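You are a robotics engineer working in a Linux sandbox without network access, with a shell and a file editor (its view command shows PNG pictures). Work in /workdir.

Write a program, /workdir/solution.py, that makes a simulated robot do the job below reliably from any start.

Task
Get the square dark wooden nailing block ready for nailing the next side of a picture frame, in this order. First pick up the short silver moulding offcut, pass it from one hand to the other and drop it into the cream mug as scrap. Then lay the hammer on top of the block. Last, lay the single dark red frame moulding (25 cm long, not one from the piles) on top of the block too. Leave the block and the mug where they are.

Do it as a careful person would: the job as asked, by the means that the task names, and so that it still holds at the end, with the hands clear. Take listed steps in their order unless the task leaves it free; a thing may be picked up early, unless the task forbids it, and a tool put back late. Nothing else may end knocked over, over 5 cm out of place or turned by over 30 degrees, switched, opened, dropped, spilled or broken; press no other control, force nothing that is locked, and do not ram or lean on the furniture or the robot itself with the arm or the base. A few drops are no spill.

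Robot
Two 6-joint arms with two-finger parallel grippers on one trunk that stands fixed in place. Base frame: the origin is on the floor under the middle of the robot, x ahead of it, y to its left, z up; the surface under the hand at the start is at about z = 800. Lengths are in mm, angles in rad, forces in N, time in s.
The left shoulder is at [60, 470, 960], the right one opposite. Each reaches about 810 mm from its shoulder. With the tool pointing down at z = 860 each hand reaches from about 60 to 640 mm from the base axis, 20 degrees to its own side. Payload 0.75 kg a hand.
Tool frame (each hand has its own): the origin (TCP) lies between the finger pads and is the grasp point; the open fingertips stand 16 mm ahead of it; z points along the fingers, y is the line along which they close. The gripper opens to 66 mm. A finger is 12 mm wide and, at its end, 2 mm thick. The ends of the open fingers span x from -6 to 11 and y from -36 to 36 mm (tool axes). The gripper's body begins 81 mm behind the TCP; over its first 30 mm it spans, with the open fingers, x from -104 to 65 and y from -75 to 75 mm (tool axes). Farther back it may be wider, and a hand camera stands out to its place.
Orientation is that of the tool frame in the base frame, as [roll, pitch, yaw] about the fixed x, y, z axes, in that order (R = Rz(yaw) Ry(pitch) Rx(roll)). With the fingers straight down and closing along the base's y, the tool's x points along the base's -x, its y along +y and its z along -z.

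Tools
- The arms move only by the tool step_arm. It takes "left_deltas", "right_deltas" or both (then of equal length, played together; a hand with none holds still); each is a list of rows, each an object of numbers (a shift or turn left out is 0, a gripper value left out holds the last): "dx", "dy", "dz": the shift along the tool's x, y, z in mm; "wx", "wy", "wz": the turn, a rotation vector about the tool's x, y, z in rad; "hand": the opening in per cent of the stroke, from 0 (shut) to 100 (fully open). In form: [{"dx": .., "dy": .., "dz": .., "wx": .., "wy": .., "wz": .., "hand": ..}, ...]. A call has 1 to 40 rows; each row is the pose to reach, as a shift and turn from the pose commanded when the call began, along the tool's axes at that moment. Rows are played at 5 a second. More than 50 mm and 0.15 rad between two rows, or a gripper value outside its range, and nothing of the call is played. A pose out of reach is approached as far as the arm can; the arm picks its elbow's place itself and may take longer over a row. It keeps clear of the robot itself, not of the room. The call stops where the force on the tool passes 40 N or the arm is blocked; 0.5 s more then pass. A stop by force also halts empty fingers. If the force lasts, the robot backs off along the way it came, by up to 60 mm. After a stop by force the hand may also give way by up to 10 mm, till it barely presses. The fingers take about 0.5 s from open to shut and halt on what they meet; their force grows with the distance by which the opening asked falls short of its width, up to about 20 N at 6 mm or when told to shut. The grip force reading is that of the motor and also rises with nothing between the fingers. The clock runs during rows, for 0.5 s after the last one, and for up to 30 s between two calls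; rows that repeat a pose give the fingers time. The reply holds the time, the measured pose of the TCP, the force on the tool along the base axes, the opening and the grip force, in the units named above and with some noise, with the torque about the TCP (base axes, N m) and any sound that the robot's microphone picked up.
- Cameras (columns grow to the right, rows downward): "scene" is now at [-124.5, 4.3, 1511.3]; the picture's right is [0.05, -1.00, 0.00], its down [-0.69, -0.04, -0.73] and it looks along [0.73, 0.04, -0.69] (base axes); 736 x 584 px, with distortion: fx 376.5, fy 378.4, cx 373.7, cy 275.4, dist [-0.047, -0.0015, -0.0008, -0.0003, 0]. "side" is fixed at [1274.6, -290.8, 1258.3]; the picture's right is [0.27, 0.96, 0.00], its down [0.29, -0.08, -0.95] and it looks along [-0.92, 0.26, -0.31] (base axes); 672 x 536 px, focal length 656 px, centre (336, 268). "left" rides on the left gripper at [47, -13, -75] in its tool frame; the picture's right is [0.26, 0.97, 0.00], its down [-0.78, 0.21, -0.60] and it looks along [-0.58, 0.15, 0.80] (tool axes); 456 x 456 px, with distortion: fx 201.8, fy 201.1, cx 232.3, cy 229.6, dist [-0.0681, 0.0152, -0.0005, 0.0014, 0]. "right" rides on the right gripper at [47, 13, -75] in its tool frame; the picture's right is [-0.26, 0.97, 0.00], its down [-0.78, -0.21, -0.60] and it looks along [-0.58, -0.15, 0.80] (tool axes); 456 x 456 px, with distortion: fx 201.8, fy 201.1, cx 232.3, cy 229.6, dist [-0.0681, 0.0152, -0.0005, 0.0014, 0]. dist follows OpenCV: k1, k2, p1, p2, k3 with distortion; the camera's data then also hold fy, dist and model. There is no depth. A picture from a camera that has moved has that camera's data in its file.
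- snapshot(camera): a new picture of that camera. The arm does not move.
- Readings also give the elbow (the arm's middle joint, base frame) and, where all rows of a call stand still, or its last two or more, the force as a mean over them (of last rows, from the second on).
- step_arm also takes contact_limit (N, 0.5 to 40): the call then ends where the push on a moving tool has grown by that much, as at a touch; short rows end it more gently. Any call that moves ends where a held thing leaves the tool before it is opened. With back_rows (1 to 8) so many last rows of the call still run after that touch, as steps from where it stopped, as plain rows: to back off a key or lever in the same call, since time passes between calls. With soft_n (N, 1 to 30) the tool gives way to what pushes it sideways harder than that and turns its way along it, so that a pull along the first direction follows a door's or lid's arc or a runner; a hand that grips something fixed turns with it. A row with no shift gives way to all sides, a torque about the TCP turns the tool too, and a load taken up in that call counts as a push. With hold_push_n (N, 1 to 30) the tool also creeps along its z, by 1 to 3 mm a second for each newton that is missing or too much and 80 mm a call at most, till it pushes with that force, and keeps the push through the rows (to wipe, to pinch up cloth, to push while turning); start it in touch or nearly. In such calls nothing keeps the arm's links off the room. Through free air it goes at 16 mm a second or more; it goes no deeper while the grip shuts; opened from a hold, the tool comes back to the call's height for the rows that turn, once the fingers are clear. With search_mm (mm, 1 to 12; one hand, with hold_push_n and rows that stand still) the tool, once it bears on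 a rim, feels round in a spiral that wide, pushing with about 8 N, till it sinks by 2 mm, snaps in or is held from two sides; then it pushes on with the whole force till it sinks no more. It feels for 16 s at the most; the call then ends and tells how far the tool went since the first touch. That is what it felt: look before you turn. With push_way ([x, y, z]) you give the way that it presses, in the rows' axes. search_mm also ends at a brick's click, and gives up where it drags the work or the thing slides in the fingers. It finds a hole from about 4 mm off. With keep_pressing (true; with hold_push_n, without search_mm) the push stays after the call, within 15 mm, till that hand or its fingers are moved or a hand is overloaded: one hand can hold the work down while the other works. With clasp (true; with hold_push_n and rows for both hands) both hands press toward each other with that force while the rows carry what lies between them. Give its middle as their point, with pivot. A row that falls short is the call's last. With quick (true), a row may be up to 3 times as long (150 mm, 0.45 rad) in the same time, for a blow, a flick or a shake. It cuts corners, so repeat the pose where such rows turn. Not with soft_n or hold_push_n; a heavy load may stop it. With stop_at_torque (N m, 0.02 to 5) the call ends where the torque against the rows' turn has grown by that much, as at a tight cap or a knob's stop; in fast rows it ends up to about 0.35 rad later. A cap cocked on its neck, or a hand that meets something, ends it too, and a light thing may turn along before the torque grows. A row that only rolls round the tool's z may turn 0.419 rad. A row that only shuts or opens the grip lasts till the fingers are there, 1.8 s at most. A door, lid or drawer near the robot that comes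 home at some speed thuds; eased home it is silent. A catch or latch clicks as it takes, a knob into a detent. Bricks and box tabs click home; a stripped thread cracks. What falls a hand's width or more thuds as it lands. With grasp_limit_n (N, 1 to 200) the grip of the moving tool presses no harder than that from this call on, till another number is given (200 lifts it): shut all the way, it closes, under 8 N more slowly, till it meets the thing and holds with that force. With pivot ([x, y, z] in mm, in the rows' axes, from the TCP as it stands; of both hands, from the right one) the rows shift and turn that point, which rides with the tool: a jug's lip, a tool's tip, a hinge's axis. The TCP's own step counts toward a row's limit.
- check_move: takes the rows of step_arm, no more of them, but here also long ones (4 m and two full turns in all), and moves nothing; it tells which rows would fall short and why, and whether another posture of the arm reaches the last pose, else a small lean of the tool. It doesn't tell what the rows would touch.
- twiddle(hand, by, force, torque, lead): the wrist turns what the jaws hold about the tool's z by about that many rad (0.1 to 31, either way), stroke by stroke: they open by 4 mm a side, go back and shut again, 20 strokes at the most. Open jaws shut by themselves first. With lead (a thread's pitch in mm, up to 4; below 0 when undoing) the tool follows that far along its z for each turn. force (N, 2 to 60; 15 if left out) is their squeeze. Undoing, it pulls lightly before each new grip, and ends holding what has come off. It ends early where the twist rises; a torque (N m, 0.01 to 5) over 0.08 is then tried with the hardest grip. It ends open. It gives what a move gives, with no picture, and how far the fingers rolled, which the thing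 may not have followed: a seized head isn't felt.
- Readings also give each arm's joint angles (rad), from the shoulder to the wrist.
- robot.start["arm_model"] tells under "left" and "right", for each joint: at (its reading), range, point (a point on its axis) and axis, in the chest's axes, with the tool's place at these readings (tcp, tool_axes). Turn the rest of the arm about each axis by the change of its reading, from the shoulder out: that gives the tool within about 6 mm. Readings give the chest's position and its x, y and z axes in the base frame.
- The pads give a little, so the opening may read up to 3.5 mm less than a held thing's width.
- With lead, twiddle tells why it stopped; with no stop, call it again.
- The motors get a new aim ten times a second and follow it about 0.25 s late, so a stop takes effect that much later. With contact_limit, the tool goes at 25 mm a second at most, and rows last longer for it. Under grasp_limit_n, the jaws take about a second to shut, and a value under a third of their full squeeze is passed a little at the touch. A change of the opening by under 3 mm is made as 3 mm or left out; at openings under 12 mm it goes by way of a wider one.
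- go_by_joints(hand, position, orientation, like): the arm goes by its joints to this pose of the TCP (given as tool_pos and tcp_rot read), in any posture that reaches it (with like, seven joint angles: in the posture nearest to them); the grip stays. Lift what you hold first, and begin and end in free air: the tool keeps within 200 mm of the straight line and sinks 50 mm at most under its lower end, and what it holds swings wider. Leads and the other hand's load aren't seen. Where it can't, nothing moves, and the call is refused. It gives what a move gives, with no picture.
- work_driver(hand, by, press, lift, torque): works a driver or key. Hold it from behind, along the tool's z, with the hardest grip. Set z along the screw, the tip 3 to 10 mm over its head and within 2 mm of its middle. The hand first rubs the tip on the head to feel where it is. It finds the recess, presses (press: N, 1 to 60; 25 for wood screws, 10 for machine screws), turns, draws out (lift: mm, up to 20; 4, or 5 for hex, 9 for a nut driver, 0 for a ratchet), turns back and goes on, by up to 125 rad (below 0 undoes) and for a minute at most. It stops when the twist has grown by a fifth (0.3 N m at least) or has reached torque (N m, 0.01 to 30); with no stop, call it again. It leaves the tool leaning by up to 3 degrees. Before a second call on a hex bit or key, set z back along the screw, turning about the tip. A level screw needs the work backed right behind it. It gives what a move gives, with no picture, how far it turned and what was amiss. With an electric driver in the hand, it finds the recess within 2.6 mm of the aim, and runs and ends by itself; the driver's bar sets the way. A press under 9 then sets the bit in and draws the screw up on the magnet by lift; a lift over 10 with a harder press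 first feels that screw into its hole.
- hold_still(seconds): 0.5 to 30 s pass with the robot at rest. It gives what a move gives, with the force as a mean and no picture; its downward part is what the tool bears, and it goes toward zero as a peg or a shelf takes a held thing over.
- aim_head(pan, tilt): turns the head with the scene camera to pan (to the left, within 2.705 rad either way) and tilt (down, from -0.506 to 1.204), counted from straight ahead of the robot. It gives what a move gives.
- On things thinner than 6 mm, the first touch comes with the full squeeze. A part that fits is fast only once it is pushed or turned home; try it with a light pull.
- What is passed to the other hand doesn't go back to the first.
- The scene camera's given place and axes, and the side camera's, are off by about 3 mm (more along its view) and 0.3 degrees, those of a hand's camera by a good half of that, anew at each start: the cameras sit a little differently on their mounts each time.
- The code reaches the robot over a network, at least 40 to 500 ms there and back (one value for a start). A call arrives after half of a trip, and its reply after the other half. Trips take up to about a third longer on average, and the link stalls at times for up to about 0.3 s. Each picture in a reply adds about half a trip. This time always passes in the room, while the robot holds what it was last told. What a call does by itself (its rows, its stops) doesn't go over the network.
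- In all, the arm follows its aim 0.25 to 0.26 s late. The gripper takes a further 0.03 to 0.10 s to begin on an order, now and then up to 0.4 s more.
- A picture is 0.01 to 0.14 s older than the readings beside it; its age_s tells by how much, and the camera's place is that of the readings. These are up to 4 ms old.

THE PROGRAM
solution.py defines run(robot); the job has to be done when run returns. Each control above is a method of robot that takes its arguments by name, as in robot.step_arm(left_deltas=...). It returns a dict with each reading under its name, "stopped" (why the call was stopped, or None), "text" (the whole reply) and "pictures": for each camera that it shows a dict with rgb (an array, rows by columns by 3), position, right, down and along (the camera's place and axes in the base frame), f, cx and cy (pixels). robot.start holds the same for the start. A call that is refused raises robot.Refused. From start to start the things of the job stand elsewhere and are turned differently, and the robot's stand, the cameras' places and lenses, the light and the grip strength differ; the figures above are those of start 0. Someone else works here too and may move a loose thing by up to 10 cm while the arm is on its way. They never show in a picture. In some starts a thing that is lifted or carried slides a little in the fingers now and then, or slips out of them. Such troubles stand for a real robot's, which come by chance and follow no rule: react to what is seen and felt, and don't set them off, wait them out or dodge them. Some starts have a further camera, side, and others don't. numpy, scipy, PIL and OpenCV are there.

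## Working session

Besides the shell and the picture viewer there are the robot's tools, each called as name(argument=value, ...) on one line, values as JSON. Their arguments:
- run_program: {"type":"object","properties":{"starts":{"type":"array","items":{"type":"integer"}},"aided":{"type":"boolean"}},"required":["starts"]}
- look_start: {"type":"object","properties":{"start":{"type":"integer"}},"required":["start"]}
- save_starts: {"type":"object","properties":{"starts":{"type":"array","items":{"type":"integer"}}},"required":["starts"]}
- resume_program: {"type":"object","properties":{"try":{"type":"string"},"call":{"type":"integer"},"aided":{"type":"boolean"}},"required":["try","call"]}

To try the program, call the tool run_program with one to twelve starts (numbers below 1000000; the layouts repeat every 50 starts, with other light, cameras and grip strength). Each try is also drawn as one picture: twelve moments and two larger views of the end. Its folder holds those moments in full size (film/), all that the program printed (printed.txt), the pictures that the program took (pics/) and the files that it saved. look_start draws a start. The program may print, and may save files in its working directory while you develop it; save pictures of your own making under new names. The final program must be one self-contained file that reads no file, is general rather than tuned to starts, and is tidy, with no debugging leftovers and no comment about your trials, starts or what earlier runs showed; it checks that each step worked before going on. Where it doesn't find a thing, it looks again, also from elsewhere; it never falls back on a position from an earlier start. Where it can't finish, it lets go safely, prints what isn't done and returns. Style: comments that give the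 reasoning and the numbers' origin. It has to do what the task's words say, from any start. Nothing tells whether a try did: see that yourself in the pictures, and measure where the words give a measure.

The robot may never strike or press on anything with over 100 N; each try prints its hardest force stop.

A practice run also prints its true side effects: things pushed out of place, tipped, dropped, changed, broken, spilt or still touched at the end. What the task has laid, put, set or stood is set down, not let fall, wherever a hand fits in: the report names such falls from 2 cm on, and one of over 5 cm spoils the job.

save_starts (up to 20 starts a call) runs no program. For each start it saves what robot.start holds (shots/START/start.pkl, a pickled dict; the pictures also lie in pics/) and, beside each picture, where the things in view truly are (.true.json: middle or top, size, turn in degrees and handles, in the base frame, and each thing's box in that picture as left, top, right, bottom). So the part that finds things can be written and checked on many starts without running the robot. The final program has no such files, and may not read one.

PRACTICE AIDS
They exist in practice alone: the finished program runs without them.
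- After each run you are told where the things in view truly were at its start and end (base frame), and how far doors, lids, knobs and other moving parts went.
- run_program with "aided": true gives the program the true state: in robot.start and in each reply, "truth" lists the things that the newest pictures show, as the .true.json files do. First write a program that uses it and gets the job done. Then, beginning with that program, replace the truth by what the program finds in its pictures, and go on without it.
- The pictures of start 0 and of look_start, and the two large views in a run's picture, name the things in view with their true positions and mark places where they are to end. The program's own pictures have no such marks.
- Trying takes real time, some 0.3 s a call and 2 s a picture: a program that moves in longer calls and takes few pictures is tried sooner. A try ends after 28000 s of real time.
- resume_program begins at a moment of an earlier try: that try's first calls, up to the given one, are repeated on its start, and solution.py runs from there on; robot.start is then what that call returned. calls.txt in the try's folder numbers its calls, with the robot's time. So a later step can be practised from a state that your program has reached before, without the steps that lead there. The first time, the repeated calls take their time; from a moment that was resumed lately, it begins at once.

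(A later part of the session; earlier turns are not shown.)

```bash
cd /workdir && cat p/d_bench.py p/e_arms.py
```

```text
# ------------------------------------------------------------------------------------------------- bench

WORK_AREA = ((480, 0), (310, 580))    # the middle and half size of what the hands reach of the table
ON_A_SURFACE = (6, 6, 1, 0.01, 0.01, 0.1)    # a lying thing can only be off in x, y and yaw


def is_cream(view, mug):
    """Any dark spot fits the mouth's outline; the mug's rim is as bright as the table, and its mouth a plain shade of it."""
    rim, mouth = (np.median(view.colours(mug.apply(ring(radius, 0))), axis=0) for radius in (MUG_RADIUS - 1.5, 25))
    return rim[2] > np.percentile(view.log[..., 2], 70) - 0.2 and (mouth - rim).min() > -1.1 and np.ptp(mouth - rim) < 0.4


def strangeness(view, stick, pose):
    """How far the hues inside and around an outline are from the stick's and the bare table's.

    Light and shadow make up to 0.45 of it; drawer fronts, piles and the table's edge make more.
    """
    points, normals = view.outline(stick, pose, 100)
    inside, around = (view.colours_on_table(pose.apply(points + step * normals)) for step in (-5, 12))
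    table = view.colours_on_table(box(WORK_AREA[0][0] + steps(250, 25), steps(400, 25), (TABLE,)))
    if min(len(inside), len(around), len(table)) < 10:
        return 0.0
    inside, around = inside - np.median(table, axis=0), around - np.median(table, axis=0)
    return (np.abs(inside @ (1, -2, 1) - stick.purple).mean() + np.ptp(around, axis=1).mean()
            + 0.4 * np.mean(around.mean(axis=1) < -0.6))


class Bench:
    """Where the things were last known to be."""

    def __init__(self):
        self.where = {}
        self.carried = set()
        self.tried = []    # each grip tried so far, with the stick and the place where it lay

    def depth_on_block(self, points):
        """How far inside the edges of the block's top each point is; negative outside."""
        x, y, _ = np.moveaxis(self.where[BLOCK].inv().apply(points), -1, 0)
        return np.minimum(np.minimum(x - BLOCK_NEAR, BLOCK_FAR - x), BLOCK_HALF_WIDTH - np.abs(y))

    def come_to_rest(self, stick, point, yaw, rest):
        """The stick's pose with its weight as low as table and block allow; it may lean on the block's edge."""
        level = Pose([*point[:2], TABLE + rest.height], turn('z', yaw) @ turn('x', rest.roll))
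        spine, balance = level.apply(stick.spine), level.apply(stick.balance)
        lifted = self.depth_on_block(spine) > 4
        if not lifted.any():
            return level
        levers = np.c_[np.ones(len(spine)), spine[:, :2] - balance[:2]]
        rise, *slopes = linprog([1, 0, 0], -levers, -BLOCK_HEIGHT * lifted, bounds=[(0, None), (-0.6, 0.6), (-0.6, 0.6)]).x
        return level.turned(spin(np.arctan([slopes[1], -slopes[0], 0])), balance).raised(rise)

    def lies_on_block(self, stick):
        """Whether it lies level on the top itself, its middle and its weight a finger's width inside the edges."""
        pose = self.where[stick]
        depth = self.depth_on_block(pose.apply([np.zeros(3), stick.balance])).min()
        return is_level(pose) and depth > 15 and self.overlap(stick, pose) < 0.3

    def gap_to_block(self, points):
        local = self.where[BLOCK].inv().apply(points)
        return np.min([np.linalg.norm(local - np.clip(local, part.min(axis=0), part.max(axis=0)), axis=1)
                       for part in BLOCK.parts], axis=0)

    def gap_to_mug(self, points):
        """The offcut may stand above the rim, and the handle is allowed for on all sides."""
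        across = np.linalg.norm(points[:, :2] - self.where[MUG].p[:2], axis=1)
        return np.min([np.hypot(excess(across, radius), excess(points[:, 2], top)) for radius, top in
                       ((MUG_RADIUS + 4, MUG_RIM + 15), (MUG_RADIUS + MUG_HANDLE, MUG_RIM - 12))], axis=0)

    def gap_to_others(self, points, stick):
        spines = [self.where[other].apply(other.spine) for other in (OFFCUT, HAMMER, MOULDING)
                  if other in self.where and other is not stick]
        return cKDTree(np.vstack(spines)).query(points)[0] - 9 if spines else np.full(points.shape[:-1], np.inf)

    def locate(self, view, shape, region=WORK_AREA):
        """Notes where the shape is found in the region; returns whether it is."""
        fits = (self.fit_stick if isinstance(shape, Stick) else self.fit_upright)(view, shape, *region)
        fits = [fit for fit in fits if fit.seen > 0.4 and fit.quality > self.least_quality(view, shape, fit.pose)]
        if fits:
            self.where[shape] = best_of(fits).pose
        return bool(fits)

    def least_quality(self, view, shape, pose):
        """On the table a whole outline shows. Against the block's grain and chips part of it is lost, so less is
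        asked there, and less again if a change in the picture backs the fit.
        """
        if not isinstance(shape, Stick):
            return 0.75
        if self.depth_on_block(pose.apply(shape.spine)).max() < 0:
            return 0.82
        return 0.7 if view.likely is None else 0.5

    def mask(self, view, shape):
        if shape is BLOCK:
            view.mark_block(self.where[BLOCK])
        elif shape is MUG:
            view.hide([np.vstack([ring(MUG_RADIUS + 3, 0), ring(MUG_RADIUS + 3, -MUG_HEIGHT)])], self.where[MUG])
        else:
            view.hide(shape.parts, self.where[shape])

    def fit_upright(self, view, shape, middle, span):
        if shape in self.where:    # others move a thing by 10 cm at most
            middle, span = self.where[shape].p, (130, 130)
        if shape is BLOCK:    # it stands with its fence toward the back
            poses, cell = [flat([*middle[:2], BLOCK_TOP], yaw) for yaw in steps(0.5, 0.1)], 8
        else:
            poses, cell = [flat([*middle[:2], MUG_RIM], 0)], 3
        shifts = box(steps(span[0], cell), steps(span[1], cell), (0,))
        fits = [view.refine(shape, pose, ON_A_SURFACE, 8)
                for part in np.array_split(shifts, 6) for pose in view.search(shape, poses, part, cell, keep=3)]
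        return [fit for fit in fits if shape is BLOCK or is_cream(view, fit.pose)]

    def locate_across_mug(self, view):
        """Notes the offcut's place if it has come to lie across the mug's rim; returns whether it has."""
        shifts, mug = box(steps(24, 3), steps(24, 3), (0,)), self.where[MUG].p
        poses = [Pose(mug + rest.height * UP, turn('z', yaw) @ turn('x', rest.roll))
                 for rest in OFFCUT.rests for yaw in steps(np.pi, 0.15)]
        fit = best_of(view.refine(OFFCUT, pose, ON_A_SURFACE, 5) for pose in view.search(OFFCUT, poses, shifts, 3))
        across = fit.seen > 0.6 and fit.quality > 0.78    # the mug's own edges make up to 0.6
        if across:
            self.where[OFFCUT] = fit.pose
        return across

    def fit_stick(self, view, stick, middle, span):
        # The steps in yaw and place keep the stick's ends within the search's reach.
        yaws = np.linspace(0, 2 * np.pi, int(stick.half / 2), endpoint=False)
        middle, shifts = np.r_[middle[:2], TABLE + 10], box(steps(span[0], 6), steps(span[1], 6), (0,))
        shifts = shifts[view.is_likely(middle + shifts)]
        if not len(shifts):
            return []
        fits = []
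        poses = [flat(middle, yaw) for yaw in yaws]
        starts = view.search(stick, poses, shifts, 5.5, keep=8)
        if stick in self.where:    # a faint outline near its last place must not be crowded out by stark ones
            near = shifts[np.linalg.norm((middle + shifts - self.where[stick].p)[:, :2], axis=1) < 110]
            starts += view.search(stick, poses, near, 5.5, keep=4) if len(near) else []
        for found in starts:
            ends = found.apply([(-stick.half, 0, 0), (stick.half, 0, 0)])
            for rest in stick.rests:
                fit = view.refine(stick, self.rest_in_line(view.pose.p, stick, ends, rest), ON_A_SURFACE, 8)
                pose = self.come_to_rest(stick, fit.pose.p, fit.pose.yaw, rest)
                strange = strangeness(view, stick, pose)
                if strange < 0.6 if view.likely is None else view.is_likely(pose.apply(stick.spine)).mean() > 0.75:
                    fits.append(fit._replace(pose=pose, score=fit.score - self.doubt(stick, pose) - 1.5 * excess(strange, 0.3)))
        return fits

    def doubt(self, stick, pose):
        """Unless a picture clearly says so, a stick has not rolled over, swung round, gone far or climbed the block,
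        and it does not lie where another one does.
        """
        last = self.where.get(stick, flat(pose.p, pose.yaw))
        return (0.04 * (stick.rest(pose) is not stick.rest(last)) + 0.06 * (np.cos(pose.yaw - last.yaw) < 0)
                + 0.1 * (np.linalg.norm(pose.p - last.p) > 200) + 0.3 * (pose.p[2] > TABLE + 20 and stick not in self.carried)
                + 0.4 * self.overlap(stick, pose))

    def overlap(self, stick, pose):
        """The share of the stick that is within a shadow's width of another one."""
        return np.mean(self.gap_to_others(pose.apply(stick.spine), stick) < 12)

    def rest_in_line(self, eye, stick, ends, rest):
        """A picture gives only the rays to a stick's ends; the heights come from what it would rest on there."""
        for _ in range(3):
            along = ends[1] - ends[0]
            pose = self.come_to_rest(stick, ends.mean(axis=0), np.arctan2(along[1], along[0]), rest)
            heights = pose.apply([(-stick.half, 0, 0), (stick.half, 0, 0)])[:, 2]
            ends = eye + (ends - eye) * ((heights - eye[2]) / (ends[:, 2] - eye[2]))[:, None]
        return pose


# -------------------------------------------------------------------------------------------------- arms

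UPPER_ARM, FOREARM, WRIST_TO_TCP = 305.8, 300.0, 200.0    # between the joints of the arm model
MAX_STRETCH = 590.0    # shoulder to wrist, a little short of a straight elbow
STROKE, FINGERTIP, PAD_X = 66.0, 16.0, 3.0    # the pads' middle lies 3 mm along the tool's x


class Arm:
    def __init__(self, rig, side):
        self.rig, self.side = rig, side
        start = rig.robot.start
        self.shoulder = np.add(start['chest position'], start['arm_model'][side]['point'][1])
        self.outward = np.sign(self.shoulder[1])
        self.park = Pose([330, 470 * self.outward, 1080], tool_axes(0))    # clear of the scene camera's view
        self.load, self.held, self.load_width = None, None, None    # the thing, its pose in the tool, its width
        self.origin = None    # the tool's pose over the free table that the load came from

    @property
    def pose(self):
        reading = self.rig.reading
        return Pose(reading[self.side + '_tool_pos'], turn('xyz', reading[self.side + '_tcp_rot']))

    @property
    def width(self):
        return self.rig.reading[self.side + '_gripper_width']

    @property
    def push(self):
        """The upward force on the tool, friction included."""
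        return self.rig.reading[self.side + '_wrist_force'][2]

    def wrist(self, pose):
        return pose.backed(WRIST_TO_TCP).p

    def stretch(self, pose):
        return np.linalg.norm(self.wrist(pose) - self.shoulder)

    def azimuth(self, pose):
        x, y, _ = self.wrist(pose) - self.shoulder
        return np.arctan2(y, x)

    def elbow(self, pose):
        stretch = self.stretch(pose)
        cosine = (UPPER_ARM ** 2 + stretch ** 2 - FOREARM ** 2) / (2 * UPPER_ARM * stretch)
        rise = np.arcsin((self.wrist(pose) - self.shoulder)[2] / stretch) + np.arccos(np.clip(cosine, -1, 1))
        return self.shoulder + UPPER_ARM * (np.cos(rise) * heading(self.azimuth(pose)) + np.sin(rise) * UP)

    def wrist_bend(self, pose):
        return np.arccos(np.clip(unit(self.wrist(pose) - self.elbow(pose)) @ pose.R[:, 2], -1, 1))

    def balls(self, pose, opening):
        """Centres and radii of balls that fill the camera, the gripper's body, the fingers and the forearm."""
        balls = [(47, 0, -75, 24), (-80, 0, -103, 28), (0, 0, -165, 35)] + [(0, y, -118, 30) for y in steps(78, 39)]
        for z, beyond_pad, radius in ((11, 1, 5), (-4, 4, 7), (-22, 8, 11), (-45, 14, 17), (-72, 20, 22)):
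            balls += [(PAD_X, side * (opening / 2 + beyond_pad), z, radius) for side in (-1, 1)]
        balls = np.array(balls)
        forearm = np.linspace(self.wrist(pose), self.elbow(pose), 7)
        return np.vstack([pose.apply(balls[:, :3]), forearm]), np.r_[balls[:, 3], np.full(7, 36)]

    def check_reach(self, pose):
        if self.stretch(pose) > UPPER_ARM + FOREARM:
            raise Setback(f'the {self.side} hand does not reach that far')

    def within_reach(self, pose):
        x, y, z = self.wrist(pose) - self.shoulder
        return pose.shifted(-excess(np.hypot(x, y), np.sqrt(MAX_STRETCH ** 2 - z ** 2)) * heading(self.azimuth(pose)))

    def lean_and_yaw(self, pose):
        """The tool's lean from straight down and its yaw, counted so that no path crosses the last joint's stop."""
        lean = unit(np.cross(-UP, pose.R[:, 2])) * np.arccos(np.clip(-pose.R[2, 2], -1, 1))
        yaw, azimuth = Pose(pose.p, spin(-lean) @ pose.R @ FINGERS_DOWN).yaw, self.azimuth(pose)
        return np.r_[lean, azimuth + wrap(yaw - azimuth)]

    def path(self, start, goal, count):
        """Poses on the straight way, eased in and out."""
        first, last = self.lean_and_yaw(start), self.lean_and_yaw(goal)
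        poses = []
        for share in (1 - np.cos(np.pi * np.arange(1, count + 1) / count)) / 2:
            angles = first + share * (last - first)
            poses.append(self.within_reach(Pose(start.p + share * (goal.p - start.p), spin(angles[:3]) @ tool_axes(angles[3]))))
        return poses

    def rows_needed(self, goal, step):
        """Easing makes the fastest row 1.6 times the mean, which keeps it under 50 mm and 0.15 rad."""
        swing = np.linalg.norm(self.lean_and_yaw(goal) - self.lean_and_yaw(self.pose))
        return int(np.ceil(max(np.linalg.norm(goal.p - self.pose.p) / step, swing / 0.075, 1)))

    def move(self, goal, step=25.0, opening=None):
        self.rig.move({self: goal}, step, opening)

    def settle(self, goal):
        """Friction leaves the tool short of its aim; asking for what is still missing takes that up."""
        for _ in range(3):
            off = self.within_reach(goal).inv() @ self.pose
            if np.linalg.norm(off.p) < 2.5 and Rotation.from_matrix(off.R).magnitude() < 0.02:
                return
            self.move(goal)

    def sink(self, goal, step=12.0):
        """Lowers the tool in steps until it bears on something or reaches goal; returns whether it bears.

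        At long reach friction reads as up to 40 N along the arm, which would trip a contact limit, and the tool
        may stick for 30 mm of command. Upward, friction reads under 9 N, so a touch is told by that push alone.
        """
        for _ in range(30):
            left = self.pose.p[2] - goal.p[2]
            if self.push > 11:
                # Fingertips that press on wood jam as they open or shut. The arm gives way at 2 N a mm or less,
                # so this takes the push off without lifting them.
                self.move(self.pose.raised(self.push / 2))
                return True
            if left < 3:
                break
            give = min(self.stretch(self.pose) / 500, 1)    # a folded arm is stiffer
            self.move(goal.raised(left - min(give * step, give * (17 - self.push), left + 4)), 12)
        return False

    def fingers(self, opening):
        """A stop by force halts the fingers on their way; the order is then given again."""
        for _ in range(3):
            self.rig.call('step_arm', **{self.side + '_deltas': [{'hand': per_cent(opening)}] * 2})
            if not self.rig.reading['stopped']:
                return
        raise Setback(self.rig.reading['stopped'])

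    def grips(self, width):
        """Whether the fingers squeeze something that wide; the pads give by up to 3.5 mm."""
        return abs(self.width - width) < 5 and self.rig.reading[self.side + '_gripper_force'] > 8

    def take_load(self, stick, held):
        self.load, self.held, self.load_width, self.origin = stick, held, self.width, self.pose

    def release(self, gap=18.0):
        self.load = None
        self.fingers(self.width + gap)


def per_cent(opening):
    return float(np.clip(100 * opening / STROKE, 0, 100))


def row(shift, opening):
    values = np.r_[shift.p, Rotation.from_matrix(shift.R).as_rotvec()]
    numbers = dict(zip(('dx', 'dy', 'dz', 'wx', 'wy', 'wz'), map(float, values)))
    return numbers if opening is None else {**numbers, 'hand': per_cent(opening)}


class Rig:
    """The robot with its latest readings."""

    def __init__(self, robot, bench):
        self.robot, self.bench, self.reading = robot, bench, robot.start
        self.arms = Arm(self, 'left'), Arm(self, 'right')

    def call(self, name, **arguments):
        """Makes a call, then checks that the hands still hold what they held."""
        try:
            self.reading = getattr(self.robot, name)(**arguments)
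        except self.robot.Refused as refusal:
            raise Setback(f'refused: {refusal}')
        for arm in self.arms:
            stick = arm.load
            if stick and abs(arm.width - arm.load_width) > 7:
                self.bench.where[stick] = arm.pose @ arm.held
                arm.load_width = arm.width
                if arm.width < 8:
                    arm.load = None
                raise Setback(f'the {stick.name} slipped in the {arm.side} hand')

    def view(self, camera):
        view = View(self.robot.snapshot(camera=camera)['pictures'][camera])
        for arm in self.arms:
            if camera == arm.side:
                view.hide(finger_parts(arm.width, FINGER_MASK), arm.pose)
            elif camera == 'scene':    # the balls are grown by the error of the readings
                centres, radii = arm.balls(arm.pose, arm.width)
                view.hide_balls(centres, radii + 15)
        return view

    def move(self, goals, step=25.0, opening=None):
        """Moves the arms to their goals at step mm a row.

        Near full stretch friction alone can hold an arm back or read as the 40 N that stop a call; there the move
        is taken up again.
        """
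        for _ in range(4):
            trouble = self.play(goals, step, opening)
            if not trouble:
                return
            if max(arm.stretch(arm.pose) for arm in goals) < 560:
                break
        raise Setback(trouble)

    def play(self, goals, step, opening):
        """Plays the straight ways to the goals; returns what went wrong, if anything.

        Rows count from the measured pose but are added to the commanded one, so what makes up for sag is kept.
        """
        count = max(arm.rows_needed(goal, step) for arm, goal in goals.items())
        paths = {arm: [arm.pose] + arm.path(arm.pose, goal, count) for arm, goal in goals.items()}
        for first in range(0, count, 36):
            deltas = {}
            for arm, path in paths.items():
                rows = [row(path[first].inv() @ pose, 0 if arm.load else opening) for pose in path[first + 1:first + 37]]
                deltas[arm.side + '_deltas'] = rows + rows[-1:]
            self.call('step_arm', **deltas)
            if self.reading['stopped']:
                return self.reading['stopped']
        if any(np.linalg.norm(arm.pose.p - path[-1].p) > 55 for arm, path in paths.items()):
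            return 'an arm fell short'
```

```bash
cd /workdir && cat p/f_plan.py
```

```text
# ---------------------------------------------------------------------------------------------- planning
# Choices are ranked by a cost in which 10 is about a mild lean of the tool and 100 is likely trouble.

PITCHES = np.radians(np.arange(0, 41, 5))    # beyond 40 degrees the hand's camera comes down on the thing
CARRY = 50.0    # above the block's top: a hanging hammer head clears it, and what slips has not far to fall


class Grip(namedtuple('Grip', 'along way pitch roll')):
    """Where on a stick's length the pads close, which way the hand heads along it (1 or -1), and how it leans."""

    def tool(self, stick, pose):
        """The tool's pose at the stick, with the lowest corner of the open fingers level with its underside."""
        rest, x = stick.rest(pose), self.way * pose.R[:, 0]
        y = unit(np.cross(UP, x))
        lean = tool_axes(0, self.pitch, self.roll)
        corners = box((PAD_X - 5, PAD_X + 5), np.array([-0.5, 0.5]) * stick.opening, (FINGERTIP,)) @ lean.T
        pads = lean @ (PAD_X, 0, FINGERTIP - 9)
        frame = Pose(pose.apply([self.along, 0, 0]), np.c_[x, y, np.cross(x, y)])
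        return frame @ Pose([-pads[0], -pads[1], -rest.height - corners[:, 2].min()], lean)

    def above(self, stick, place):
        """Where the way down onto place begins.

        A pinch is a weak hinge. Where the hammer's head is behind the fingers it can sag until it hangs, and would
        jam if lowered straight; coming down at a slant from the head's side lays it flat again.
        """
        slant = 45.0 if stick is HAMMER and self.way > 0 else 0.0
        return self.tool(stick, place).shifted(CARRY * UP - slant * place.R[:, 0])

    def cost(self):
        pitch, roll = np.degrees([self.pitch, self.roll])
        return 0.25 * pitch + 0.5 * abs(roll) + 0.06 * roll ** 2


def cheapest(plans):
    return min(plans, key=lambda plan: plan.cost)


def stretch_cost(stretch):
    return 5 * excess(stretch, MAX_STRETCH - 4) + 0.2 * excess(stretch, 560)


def posture_cost(arm, tool):
    """Keeps off a straight elbow, a straight wrist and the stops of the last two joints (2.2 and 3.05 rad)."""
    twist, bend = abs(arm.lean_and_yaw(tool)[3] - arm.azimuth(tool)), arm.wrist_bend(tool)
    return (stretch_cost(arm.stretch(tool)) + 2 * twist + 60 * excess(twist, 2.0)
            + 150 * excess(0.35, bend) + 300 * excess(bend, 2.0))


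def tool_cost(bench, arm, stick, tool, opening):
    """Posture and nearness to other things. It is judged 10 mm up, as the fingertips are meant to touch down."""
    centres, radii = arm.balls(tool.raised(10), opening)
    gaps = ((bench.gap_to_mug(centres), 25), (bench.gap_to_block(centres), 8), (bench.gap_to_others(centres, stick), 12))
    return posture_cost(arm, tool.raised(20)) + sum(3 * excess(wanted, (gap - radii).min()) for gap, wanted in gaps)


Pick = namedtuple('Pick', 'cost arm grip')


def pick_options(bench, arm, stick, pitches=PITCHES, behind=0.0):
    """For each way round and pitch, the pick with the best roll; behind sets the pads back."""
    pose = bench.where[stick]
    rolls = np.radians(steps(24 if stick is HAMMER else 16, 4))    # only the handle is round enough for more
    failed = [grip for thing, place, grip in bench.tried if thing is stick and np.linalg.norm(place - pose.p) < 10]
    for way, pitch in product((1, -1), pitches):
        # The more the fingers lean, the farther from the hammer's head they must close.
        along = stick.balance[0] - way * behind + (1 + 15 * pitch) * (stick is HAMMER)
        grips = [Grip(along, way, pitch, roll) for roll in rolls]
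        cost, grip = min((grip.cost() + tool_cost(bench, arm, stick, grip.tool(stick, pose), stick.opening), grip)
                         for grip in grips)
        # What has left the stick lying where it was would likely do so again.
        yield Pick(cost + sum(12 for old in failed if old.way == way and abs(old.pitch - pitch) < 0.1), arm, grip)


def places_on_block(bench, stick, rest):
    """Poses for the stick on the block's top, best first, with their costs.

    Both things are about as long as the top, so they lie side by side: the hammer in the right half, where the
    right hand reaches, and the moulding in the left. Any other place is a last resort, if that half is not free.
    """
    if stick is HAMMER:
        usual = box(steps(70, 5), np.arange(-65, 0, 5), np.arange(0, 360, 5))
    else:
        usual = box(np.arange(-50, -15, 5), np.arange(35, 75, 5), np.r_[steps(15, 5), 180 + steps(15, 5)])
    options = np.vstack([usual, box(steps(70, 10), steps(70, 10), np.arange(0, 360, 15))])
    middles, yaws = options[:, :2], np.radians(options[:, 2:])
    spine = stick.spine @ turn('x', rest.roll).T
    x = middles[:, :1] + np.cos(yaws) * spine[:, 0] - np.sin(yaws) * spine[:, 1]
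    y = middles[:, 1:] + np.sin(yaws) * spine[:, 0] + np.cos(yaws) * spine[:, 1]
    inside = np.minimum(x - BLOCK_NEAR, BLOCK_HALF_WIDTH - np.abs(y))
    middle_inside = np.minimum(middles[:, 0] - BLOCK_NEAR, BLOCK_HALF_WIDTH - np.abs(middles[:, 1]))
    cost = 0.3 * excess(6, inside.min(axis=1)) + 0.6 * excess(55, middle_inside)
    cost[len(usual):] += 60
    if stick is HAMMER:    # the head lies wholly on the top; only the handle's end may bear on the fence
        head = spine[:, 0] < stick.balance[0]
        cost += 3 * excess(6, inside[:, head].min(axis=1)) + 3 * excess(x[:, head].max(axis=1), BLOCK_FENCE - 22)
        cost += 15 * (x.max(axis=1) > BLOCK_FENCE - 17) + 2 * excess(y.max(axis=1), 10)
    else:
        cost += 2 * excess(x.max(axis=1), BLOCK_FENCE - 30)
    block = bench.where[BLOCK]
    gap = bench.gap_to_others(block.apply(np.stack([x, y, 0 * x + 10], -1)), stick).min(axis=1)
    cost += 1.5 * excess(35, gap) + 10 * excess(15, gap)
    best = np.argsort(cost)[:1500]
    return [block @ Pose([*middles[i], rest.height], turn('z', yaws[i, 0]) @ turn('x', rest.roll)) for i in best], cost[best]


Transfer = namedtuple('Transfer', 'cost arm grip release place')


def plan_transfer(bench, arms, stick):
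    """Chooses arm, grip and place together, since near full reach one lean has to serve both ends."""
    rest = stick.rest(bench.where[stick])
    places, place_costs = places_on_block(bench, stick, rest)
    origins, axes = np.array([place.p for place in places]), np.array([place.R for place in places])
    plans = []
    for arm in arms:
        for pick_cost, _, grip in pick_options(bench, arm, stick):
            # A roll that only the pick needs can be given up: the thing then rocks level as it is set down.
            for roll in {grip.roll, grip.roll / 2, 0.0}:
                release = grip._replace(roll=roll)
                tool = places[0].inv() @ release.tool(stick, places[0]).raised(20)
                stretches = np.linalg.norm(origins + axes @ arm.wrist(tool) - arm.shoulder, axis=1)
                for i in np.argsort(place_costs + stretch_cost(stretches))[:5]:
                    cost = tool_cost(bench, arm, stick, release.tool(stick, places[i]), rest.width + 18)
                    centres, radii = arm.balls(release.above(stick, places[i]), rest.width)
                    cost += 3 * excess(20, (bench.gap_to_mug(centres) - radii).min())
                    cost += pick_cost + place_costs[i] + 40 * abs(grip.roll - roll)
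                    plans.append(Transfer(cost, arm, grip, release, places[i]))
    return cheapest(plans)


Pull = namedtuple('Pull', 'cost tool opening drag')


def plan_pull(bench, arm, stick):
    """How to draw a far stick closer over the table: gripped anywhere, or else hooked with shut fingers."""
    pose = bench.where[stick]
    spine, balance = pose.apply(stick.spine), pose.apply(stick.balance)
    x, y, _ = balance - arm.shoulder
    azimuth = np.arctan2(y, x)
    holds = [(30 * abs(roll) + 0.05 * abs(along), Grip(along, way, PITCHES[-1], roll).tool(stick, pose), stick.opening)
             for along, way, roll in product(steps(stick.half - 35, 20), (1, -1), np.radians(steps(24, 8)))
             if stick is not HAMMER or along > stick.balance[0]]
    # A hook needs room beside the stick, and far from its balance it would only turn it.
    tips = (spine + 32 * heading(azimuth)) * (1, 1, 0) + (TABLE + 5) * UP
    holds += [(20 + 0.5 * np.linalg.norm(tip - balance), Pose(tip, tool_axes(azimuth, PITCHES[-1])).backed(FINGERTIP), 0)
              for tip in tips[cKDTree(spine).query(tips)[0] > 20]]
    _, tool, opening = min(holds, key=lambda hold: hold[0] + tool_cost(bench, arm, stick, *hold[1:]))
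    pulls = []
    for swerve, length in product(steps(0.6, 0.3), (70, 100, 130)):
        drag = -length * heading(azimuth + swerve)
        swept = np.vstack([spine + share * drag for share in (0.33, 0.67, 1)])
        gaps = bench.gap_to_mug(swept), bench.gap_to_block(swept), bench.gap_to_others(swept, stick)
        cost = tool_cost(bench, arm, stick, tool.shifted(drag), opening) + sum(2 * excess(30, gap.min()) for gap in gaps)
        pulls.append(Pull(cost + 0.3 * excess(np.hypot(x + drag[0], y + drag[1]), 540), tool, opening, drag))
    return cheapest(pulls)
```

```bash
cd /workdir && cat p/g_job.py
```

```text
# --------------------------------------------------------------------------------------------------- job

TRIES = 8
# The giving fingers close behind the offcut's middle, yet on its 40 mm long lip; the taking fingers come over
# the other end and keep their tips some 15 mm clear of them.
GIVER_BEHIND, TAKER_AHEAD = 13.0, 26.0


class Job:
    def __init__(self, robot):
        self.bench = Bench()
        self.rig = Rig(robot, self.bench)
        self.found = None    # what the last survey found; None once the hands have been at work since
        self.first = None    # the first scene picture, and where the sticks lay in it
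        self.empty_mug = None    # the colours of its inside
        self.passed = self.scrapped = False
        self.delivered = set()    # what a hand has let go of, on purpose, where it belongs

    # ---- looking

    def survey(self):
        """Finds everything in the scene picture, with the hands out of the way."""
        self.withdraw()
        self.rig.call('aim_head', pan=0.0, tilt=0.8)
        view, found = self.rig.view('scene'), set()
        if self.first:
            view.compare(*self.first)
        for shape in (BLOCK, MUG):
            if not self.bench.locate(view, shape):
                self.look_around(shape, [] if shape is BLOCK else [BLOCK])
            if shape is MUG and self.passed and self.bench.locate_across_mug(view):
                found.add(OFFCUT)
            self.bench.mask(view, shape)
        if self.first:
            view.compare_block(self.first[0], self.first_block, self.bench.where[BLOCK])
        self.scrapped = self.mug_has_changed(view) and OFFCUT not in found
        if self.scrapped:
            self.bench.where.pop(OFFCUT, None)
        for stick in (MOULDING, HAMMER) if self.scrapped or OFFCUT in found else (MOULDING, HAMMER, OFFCUT):
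            if self.bench.locate(view, stick):
                self.bench.mask(view, stick)
                found.add(stick)
        self.found = found
        if not self.first and len(found) == 3:
            self.first_block = self.bench.where[BLOCK]
            self.first = view, {stick: self.bench.where[stick] for stick in found}

    def mug_has_changed(self, view):
        """The offcut and its shadow change most of what shows of the mug's inside; grain changes next to none."""
        mouth = box(steps(30, 2), steps(30, 2), (0,))
        inside = view.colours(self.bench.where[MUG].apply(mouth[np.linalg.norm(mouth, axis=1) < 30]))
        if not self.passed:
            self.empty_mug = inside
        return np.mean(np.abs(inside - self.empty_mug).max(axis=1) > 0.12) > 0.25

    def other_views(self):
        """Views from elsewhere, each with the region to search: the head turned, then each hand from above."""
        self.rig.move({arm: arm.park.shifted((-100, 60 * arm.outward, 30)) for arm in self.rig.arms})
        for pan in (0.3, -0.3):
            self.rig.call('aim_head', pan=pan, tilt=0.9)
            yield self.rig.view('scene'), WORK_AREA
        for arm, x in product(self.rig.arms, (300, 420, 540)):
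            self.rig.move({other: other.park for other in self.rig.arms} |
                          {arm: Pose([x, 250 * arm.outward, 1020], tool_axes(0))})
            yield self.rig.view(arm.side), (arm.pose.p + (40, 0, 0), (160, 280))

    def look_around(self, shape, known):
        """Looks for the shape from elsewhere, taking none of the known things for it."""
        for view, region in self.other_views():
            for other in known:
                self.bench.mask(view, other)
            if self.bench.locate(view, shape, region):
                return self.withdraw()
        raise Lost(f'the {shape.name} is nowhere to be seen')

    def look_at_stick(self, arm, stick, pose):
        """The stick's pose as the hand's camera has it, that is, with the error of this hand's readings."""
        view, pivot, across = self.rig.view(arm.side), pose.apply(stick.balance), heading(pose.yaw + np.pi / 2)
        flat_on_table = pose.p[2] < TABLE + 16 and is_level(pose)
        if not flat_on_table:
            view.mark_block_roughly(self.bench.where[BLOCK])
        fits = []
        for rest in stick.rests:
            # The hand leans by some degrees from its reading, which shows as a slope of the stick.
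            poses = [stick.rolled(pose, rest).turned(turn('z', yaw) @ spin(slope * across), pivot)
                     for yaw in steps(0.3, 0.07) for slope in steps(0.08, 0.08)]
            for found in view.search(stick, poses, box(steps(45, 5), steps(45, 5), (0,)), 4, keep=5):
                fit = view.refine(stick, found, (8, 8, 4, 0.05, 0.05, 0.1), 7, stick.balance)
                # Long edges fit as well anywhere along their length, so the nearer of two like fits is taken.
                doubt = 0.002 * np.linalg.norm(fit.pose.apply(stick.balance) - pivot) + 0.1 * (rest is not stick.rest(pose))
                fits.append(fit._replace(score=fit.score - doubt))
        fit = best_of(fits)
        if fit.seen < 0.25 or fit.quality < (0.6 if flat_on_table else 0.42):    # wood shows poorly against wood
            raise Setback(f'the {stick.name} is not where it was seen')
        # Height and slope are better known from what it rests on than from one picture.
        shift = (fit.pose.apply(stick.balance) - pivot) * (1, 1, 0)
        return stick.rolled(pose, stick.rest(fit.pose)).turned(turn('z', fit.pose.yaw - pose.yaw), pivot).shifted(shift)

    def look_at_offer(self, giver, taker, hand, span):
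        """The giving hand's pose as the taking hand sees it within span of hand, or None.

        The offcut itself is no mark to go by: end-on it is small, and it may mirror the table or the lamp.
        """
        view, axes, shape = self.rig.view(taker.side), taker.pose.R, hand_shape(giver.width)
        view.hide([box((-60, 60), (-200, 200), (-105, -200))], hand)    # the wrist, which is not in the model
        view.hide(OFFCUT.parts, hand @ giver.held)
        # From this side a turn about the base's x hardly shows, so that one is left as read.
        poses = [Pose(hand.p, spin(axes @ tilt) @ giver.pose.R) for tilt in box((0,), steps(0.11, 0.11), steps(0.11, 0.11))]
        fit = best_of(view.refine(shape, found, (15, 15, 15, 0.01, 0.1, 0.1), 4) for found in
                      view.search(shape, poses, box(steps(span, 3), steps(span, 3), (0,)) @ axes.T, 3))
        # The readings of the two hands disagree by up to 25 mm.
        return fit.pose if fit.quality > 0.65 and np.linalg.norm(fit.pose.p - giver.pose.p) < 45 else None

    def look_at_load(self, arm):
        """Corrects the offcut's pose in the hand, where it can only have slid and swung."""
        view, pads = self.rig.view(arm.side), np.array([PAD_X, 0, FINGERTIP / 2])
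        view.pose = arm.pose.inv() @ view.pose    # for the fit, the tool's frame is the base
        poses = [arm.held.turned(turn('y', swing), pads) for swing in steps(0.35, 0.05)]
        fits = [view.refine(HELD_OFFCUT, found, (4, 1, 4, 0.03, 0.1, 0.03), 3, found.inv().apply(pads)) for found in
                [arm.held] + view.search(HELD_OFFCUT, poses, box(steps(12, 2), (0,), steps(12, 4)), 1.5, keep=8)]
        ends = [(-OFFCUT.half, 0, 0), (OFFCUT.half, 0, 0)]
        fit = best_of(fit._replace(score=fit.score - 0.003 * np.linalg.norm(fit.pose.apply(ends) - arm.held.apply(ends)))
                      for fit in fits)
        if fit.seen > 0.3 and fit.quality > 0.75:
            arm.held = fit.pose

    def look_at_mug(self, arm):
        """Notes the mug's place as the hand's camera has it; returns whether it shows."""
        view, mug = self.rig.view(arm.side), self.bench.where[MUG]
        view.hide([box((-54, 54), (-18, 18), (-12, 12))], arm.pose @ arm.held)
        fits = [view.refine(MUG, found, (8, 8, 4, 0.04, 0.04, 0.01), 5)
                for found in view.search(MUG, [mug], box(steps(130, 2.5), steps(130, 2.5), (0,)), 2, keep=4)]
        # Fingers and load may hide most of the rim. A short arc will do, but only where the mug is expected.
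        fits = [fit for fit in fits
                if fit.quality > 0.8 and fit.seen > (0.1 if np.linalg.norm(fit.pose.p - mug.p) < 25 else 0.3)]
        if fits:
            self.bench.where[MUG] = flat([*best_of(fits).pose.p[:2], MUG_RIM], 0)
        return bool(fits)

    # ---- handling

    def withdraw(self):
        """Puts back what a hand still holds, then takes both hands up and aside."""
        for arm in self.rig.arms:
            if arm.load:
                origin, arm.origin = arm.origin, None    # if the way back fails, the next try sets it down on the spot
                if origin:
                    arm.move(arm.pose.raised(80), 12)    # out of the mug, or off the block
                    self.carry(arm, Pose([*origin.p[:2], arm.pose.p[2]], origin.R))
                arm.sink(arm.pose.raised(TABLE - arm.pose.p[2]))
                self.bench.where[arm.load] = arm.pose @ arm.held
            if arm.width < 35:
                arm.release()
        low = [arm for arm in self.rig.arms if arm.pose.p[2] < MUG_RIM + 60]
        if low:    # together, as they may be close to each other
            rise = MUG_RIM + 70 - min(arm.pose.p[2] for arm in low)
            self.rig.move({arm: arm.pose.raised(rise) for arm in low}, 14)
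        self.rig.move({arm: arm.park for arm in self.rig.arms}, opening=STROKE)

    def come_down(self, arm, stick, tool_at, heights, opening):
        """Lowers the hand toward tool_at(pose), looking at each height, since the stick may be moved meanwhile.

        Returns the stick's pose as the hand sees it.
        """
        pose = self.bench.where[stick]
        arm.check_reach(tool_at(pose))
        for height in heights:
            first, above = height == heights[0], tool_at(pose).raised(height)
            arm.move(above, 25 if first else 12, opening)
            if height < 50:
                arm.settle(above)
            last, pose = pose, self.look_at_stick(arm, stick, pose)
            along, across, _ = flat(last.apply(stick.balance), last.yaw).inv().apply(pose.apply(stick.balance))
            if abs(along) > 40 or abs(across) > (30 if first else 15):    # more than the hand's error explains
                raise Setback(f'the {stick.name} has been moved')
            if stick is MOULDING:    # the hand sees only its far end, ever more aslant, so the survey is as good
                pose = pose.shifted(-(0.5 if first else 1) * along * last.R[:, 0])
        return pose

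    def pick(self, arm, stick, grip):
        self.bench.tried.append((stick, self.bench.where[stick].p, grip))
        heights = (140, 70, 35) if stick is HAMMER else (140, 65, 25, 8)    # lower, the fingers hide the hammer's head
        pose = self.come_down(arm, stick, lambda pose: grip.tool(stick, pose), heights, stick.opening)
        tool = grip.tool(stick, pose)
        arm.settle(tool.raised(8))
        # Under what leans or lies across the mug, there is nothing to touch.
        floor = tool.raised(-20 if is_level(pose) and pose.p[2] < MUG_RIM else -5)
        arm.sink(floor)
        self.bench.carried.add(stick)
        if abs(grip.roll) > 0.1:    # closing lifts the lower tip of a rolled hand, so the hand follows it down
            arm.fingers(stick.rest(pose).width + 7)
            arm.sink(floor)
        arm.fingers(0)
        rest = min([stick.rest(pose)] + stick.rests, key=lambda rest: abs(rest.width - arm.width))
        if not arm.grips(rest.width):
            raise Setback(f'the fingers did not close on the {stick.name} as planned')
        # Closing centres the stick between the pads; only along its length does the hand's true place count.
        slide = (arm.pose.p - tool.p) @ pose.R[:, 0] * pose.R[:, 0]
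        arm.take_load(stick, tool.shifted(slide).inv() @ stick.rolled(pose, rest))
        lowest = pose.apply(stick.spine)[:, 2].min() - 4
        lifted = arm.pose.raised(max(BLOCK_TOP + CARRY - lowest, 30))
        arm.move(lifted, 10)
        arm.settle(lifted)

    def hand_over(self, giver, taker):
        """Offers the offcut over the free table before the block, its free end sloping up toward the taker."""
        for sideways in (40, 0, 80):    # another try gets another background
            offer = Pose(self.bench.where[BLOCK].p + (-215, sideways * giver.outward, 65),
                         tool_axes(-giver.outward * np.pi / 2, np.radians(50)))
            giver.move(offer)
            giver.settle(offer)
            held = self.take_over(giver, taker)
            if held:
                giver.release(20)
                self.passed = True
                taker.take_load(OFFCUT, held)
                giver.move(giver.pose.backed(70), 12)
                return
            taker.release(30)
            taker.move(taker.pose.backed(110), 12)
        giver.move(Pose(offer.p, tool_axes(offer.yaw + np.pi)))
        raise Setback('the hands did not meet')

    def take_over(self, giver, taker):
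        """Brings the taker end-on over the offcut and shuts it; gives the offcut's pose in it, or None."""
        hand, offcut = giver.pose, giver.pose @ giver.held
        free_end, on_edge = -np.sign(giver.held.R[0, 0]), giver.load_width < 23
        # The taker closes crosswise to the giver. On a mitred end, its pads keep toward the long outer face.
        width = FACE_UP.width if on_edge else ON_EDGE.width
        anchor = np.array([free_end * TAKER_AHEAD, 0 if on_edge else -4, 0])
        z = -free_end * offcut.R[:, 0]
        y = unit(np.cross(z, (-1, 0, 0)))    # its camera is toward the robot, where it has room and sees the table
        axes = np.c_[np.cross(y, z), y, z]

        def tool():
            return Pose((hand @ giver.held).apply(anchor) - PAD_X * axes[:, 0], axes)

        taker.move(tool().backed(140), opening=STROKE)
        for distance, span in ((75, 36), (45, 24), (15, 12)):
            taker.move(tool().backed(distance), 12)
            taker.settle(tool().backed(distance))
            seen = self.look_at_offer(giver, taker, hand, span)
            if seen is None and distance == 45:
                return None
            hand = seen or hand
            taker.settle(tool().backed(distance))
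        taker.move(tool(), 8)
        taker.settle(tool())
        taker.fingers(0)
        turns = axes.T @ offcut.R
        return Pose((PAD_X, 0, 0) - turns @ anchor, turns) if taker.grips(width) else None

    def drop_into_mug(self, arm):
        """Hangs the offcut straight down, dips it most of the way into the mug and lets go."""
        def over_mug(yaw, height):
            lead = arm.held.R[:, 0] * np.sign(arm.held.R[2, 0])
            axes = tool_axes(yaw, np.arctan2(lead[0], lead[2]))
            # The mitre's tip goes in first, so the aim is shifted a little toward it.
            return Pose(self.bench.where[MUG].p + height * UP - axes @ (arm.held.apply([0, -3, 0]) + OFFCUT.half * lead), axes)

        def on_the_spot(yaw):
            return Pose([*arm.pose.p[:2], over_mug(yaw, 35).p[2]], over_mug(yaw, 35).R)

        for attempt in range(3):
            self.look_at_load(arm)    # away from the mug, against whose inside it hardly shows
            yaw = min(steps(np.pi, 0.1),
                      key=lambda yaw: posture_cost(arm, over_mug(yaw, 30)) + posture_cost(arm, on_the_spot(yaw)))
            aside = on_the_spot(yaw)
            arm.move(aside, 14)
            arm.move(over_mug(yaw, 25 + 30 * attempt))    # from higher up, the camera sees more
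            before = self.bench.where[MUG]
            if self.look_at_mug(arm):
                arm.move(over_mug(yaw, 25), 14)
                arm.settle(over_mug(yaw, 25))
                if np.linalg.norm(self.bench.where[MUG].p - before.p) > 10 and self.look_at_mug(arm):
                    arm.settle(over_mug(yaw, 25))
                arm.sink(over_mug(yaw, -65), 20)
                if arm.pose.p[2] < over_mug(yaw, -40).p[2]:    # otherwise it has met the rim
                    arm.release(16)
                    self.delivered.add(OFFCUT)
                    arm.move(arm.pose.raised(90), 12)
                    return
                arm.move(over_mug(yaw, 45), 12)
            arm.move(aside)
        raise Setback('the offcut did not go into the mug')

    def scrap_offcut(self):
        mug = self.bench.where[MUG]
        taker, giver = sorted(self.rig.arms, key=lambda arm: np.linalg.norm(arm.shoulder - mug.p))
        # It does not go back to the first hand. Picked up again at a slant, it can still be hung into the mug.
        arm, pitches = (taker, PITCHES[-3:]) if self.passed else (giver, PITCHES)
        plan = self.plan_within_reach(OFFCUT, lambda: cheapest(pick_options(self.bench, arm, OFFCUT, pitches, GIVER_BEHIND)))
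        self.pick(arm, OFFCUT, plan.grip)
        if not self.passed:
            self.hand_over(giver, taker)
            giver.move(giver.park, opening=STROKE)
        self.drop_into_mug(taker)

    def carry(self, arm, goal):
        """Takes the load straight to goal, or over the top if the hand or the load would come near the mug."""
        def gap(tool):
            centres, radii = arm.balls(tool, arm.width)
            spine = (tool @ arm.held).apply(arm.load.spine)
            return min((self.bench.gap_to_mug(centres) - radii).min(), self.bench.gap_to_mug(spine).min() - 9)

        if min(map(gap, arm.path(arm.pose, goal, 20))) < min(20, gap(arm.pose) - 2, gap(goal) - 2):
            detour = MUG_RIM + 35 - BLOCK_TOP - CARRY
            arm.move(arm.pose.raised(detour), 12)
            arm.move(goal.raised(detour), 18)
        arm.move(goal, 18)

    def pull_closer(self, arm, stick):
        _, tool, opening, drag = plan_pull(self.bench, arm, stick)
        planned = self.bench.where[stick]

        def tool_at(pose):
            return tool.turned(turn('z', pose.yaw - planned.yaw), planned.p).shifted((pose.p - planned.p) * (1, 1, 0))

        tool = tool_at(self.come_down(arm, stick, tool_at, (140, 60), opening))
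        arm.move(tool.raised(25), 12)
        arm.settle(tool.raised(25))
        arm.sink(tool.raised(-20))
        arm.fingers(0)
        arm.move(arm.pose.shifted(drag), 10)
        arm.fingers(opening)
        arm.move(arm.pose.backed(-8).raised(70), 12)

    def plan_within_reach(self, stick, planner):
        """A hand that leans far sideways for reach holds badly, so what lies that far out is first drawn closer."""
        for pulls_left in (2, 1, 0):
            plan, pose = planner(), self.bench.where[stick]
            mild = plan.grip._replace(roll=np.clip(plan.grip.roll, -0.2, 0.2))
            if plan.arm.stretch(mild.tool(stick, pose)) < MAX_STRETCH or not pulls_left or not is_level(pose):
                return plan
            self.pull_closer(plan.arm, stick)
            self.survey()
            self.found = None

    def lay_on_block(self, stick):
        _, arm, grip, release, place = self.plan_within_reach(stick, lambda: plan_transfer(self.bench, self.rig.arms, stick))
        self.pick(arm, stick, grip)
        self.carry(arm, release.above(stick, place))
        # The block is loose too. Partly hidden, it is less exactly found, so only a clear shift counts.
        block, view = self.bench.where[BLOCK], self.rig.view('scene')
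        view.hide(stick.parts, arm.pose @ arm.held)
        if self.bench.locate(view, BLOCK) and np.linalg.norm(self.bench.where[BLOCK].p - block.p) > 20:
            place = self.bench.where[BLOCK] @ block.inv() @ place
            self.carry(arm, release.above(stick, place))
        arm.settle(release.above(stick, place))
        tool = release.tool(stick, place)
        arm.move(tool.raised(12), 8)
        arm.sink(tool.raised(-20))
        arm.release()
        self.bench.where[stick] = place
        self.delivered.add(stick)
        arm.move(arm.pose.raised(70), 12)

    # ---- the steps, each until it holds

    def is_done(self, stick):
        if self.found is None:
            self.survey()
        if stick is OFFCUT and self.scrapped:
            return True
        if stick not in self.found:
            self.look_around(stick, [BLOCK, MUG, *self.found])
            self.found.add(stick)
        # What has only fallen onto the block is taken up again and set down.
        return stick is not OFFCUT and stick in self.delivered and self.bench.lies_on_block(stick)

    def see_through(self, stick):
        """Returns whether the stick is where it belongs."""
        for tries_left in range(TRIES, -1, -1):
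            try:
                if self.is_done(stick):
                    return True
                if tries_left:
                    self.found = None
                    self.delivered.discard(stick)
                    if stick is OFFCUT:
                        self.scrap_offcut()
                    else:
                        self.lay_on_block(stick)
            except Setback as setback:
                print(f'Setback: {setback}.')
            except Lost as lost:
                print(f'{lost}.'.capitalize())
                if stick in self.delivered:
                    print(f'The {stick.name} was let go of in its place, but no picture confirms that it is there.')
                return stick in self.delivered
        return False


def run(robot):
    job = Job(robot)
    # The hammer comes up once more, as laying the moulding must not have pushed it off.
    todo = [(OFFCUT, 'the offcut from hand to hand and into the mug'), (HAMMER, 'the hammer onto the block'),
            (MOULDING, 'the moulding onto the block'), (HAMMER, 'the last check of the hammer')]
    while todo and job.see_through(todo[0][0]):
        todo.pop(0)
    for _ in range(2):
        try:
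            job.withdraw()
            break
        except Setback as setback:
            print(f'The hands are not clear: {setback}.')
    print('Not done: ' + '; '.join(what for _, what in todo) + '.' if todo else 'Done.')
```

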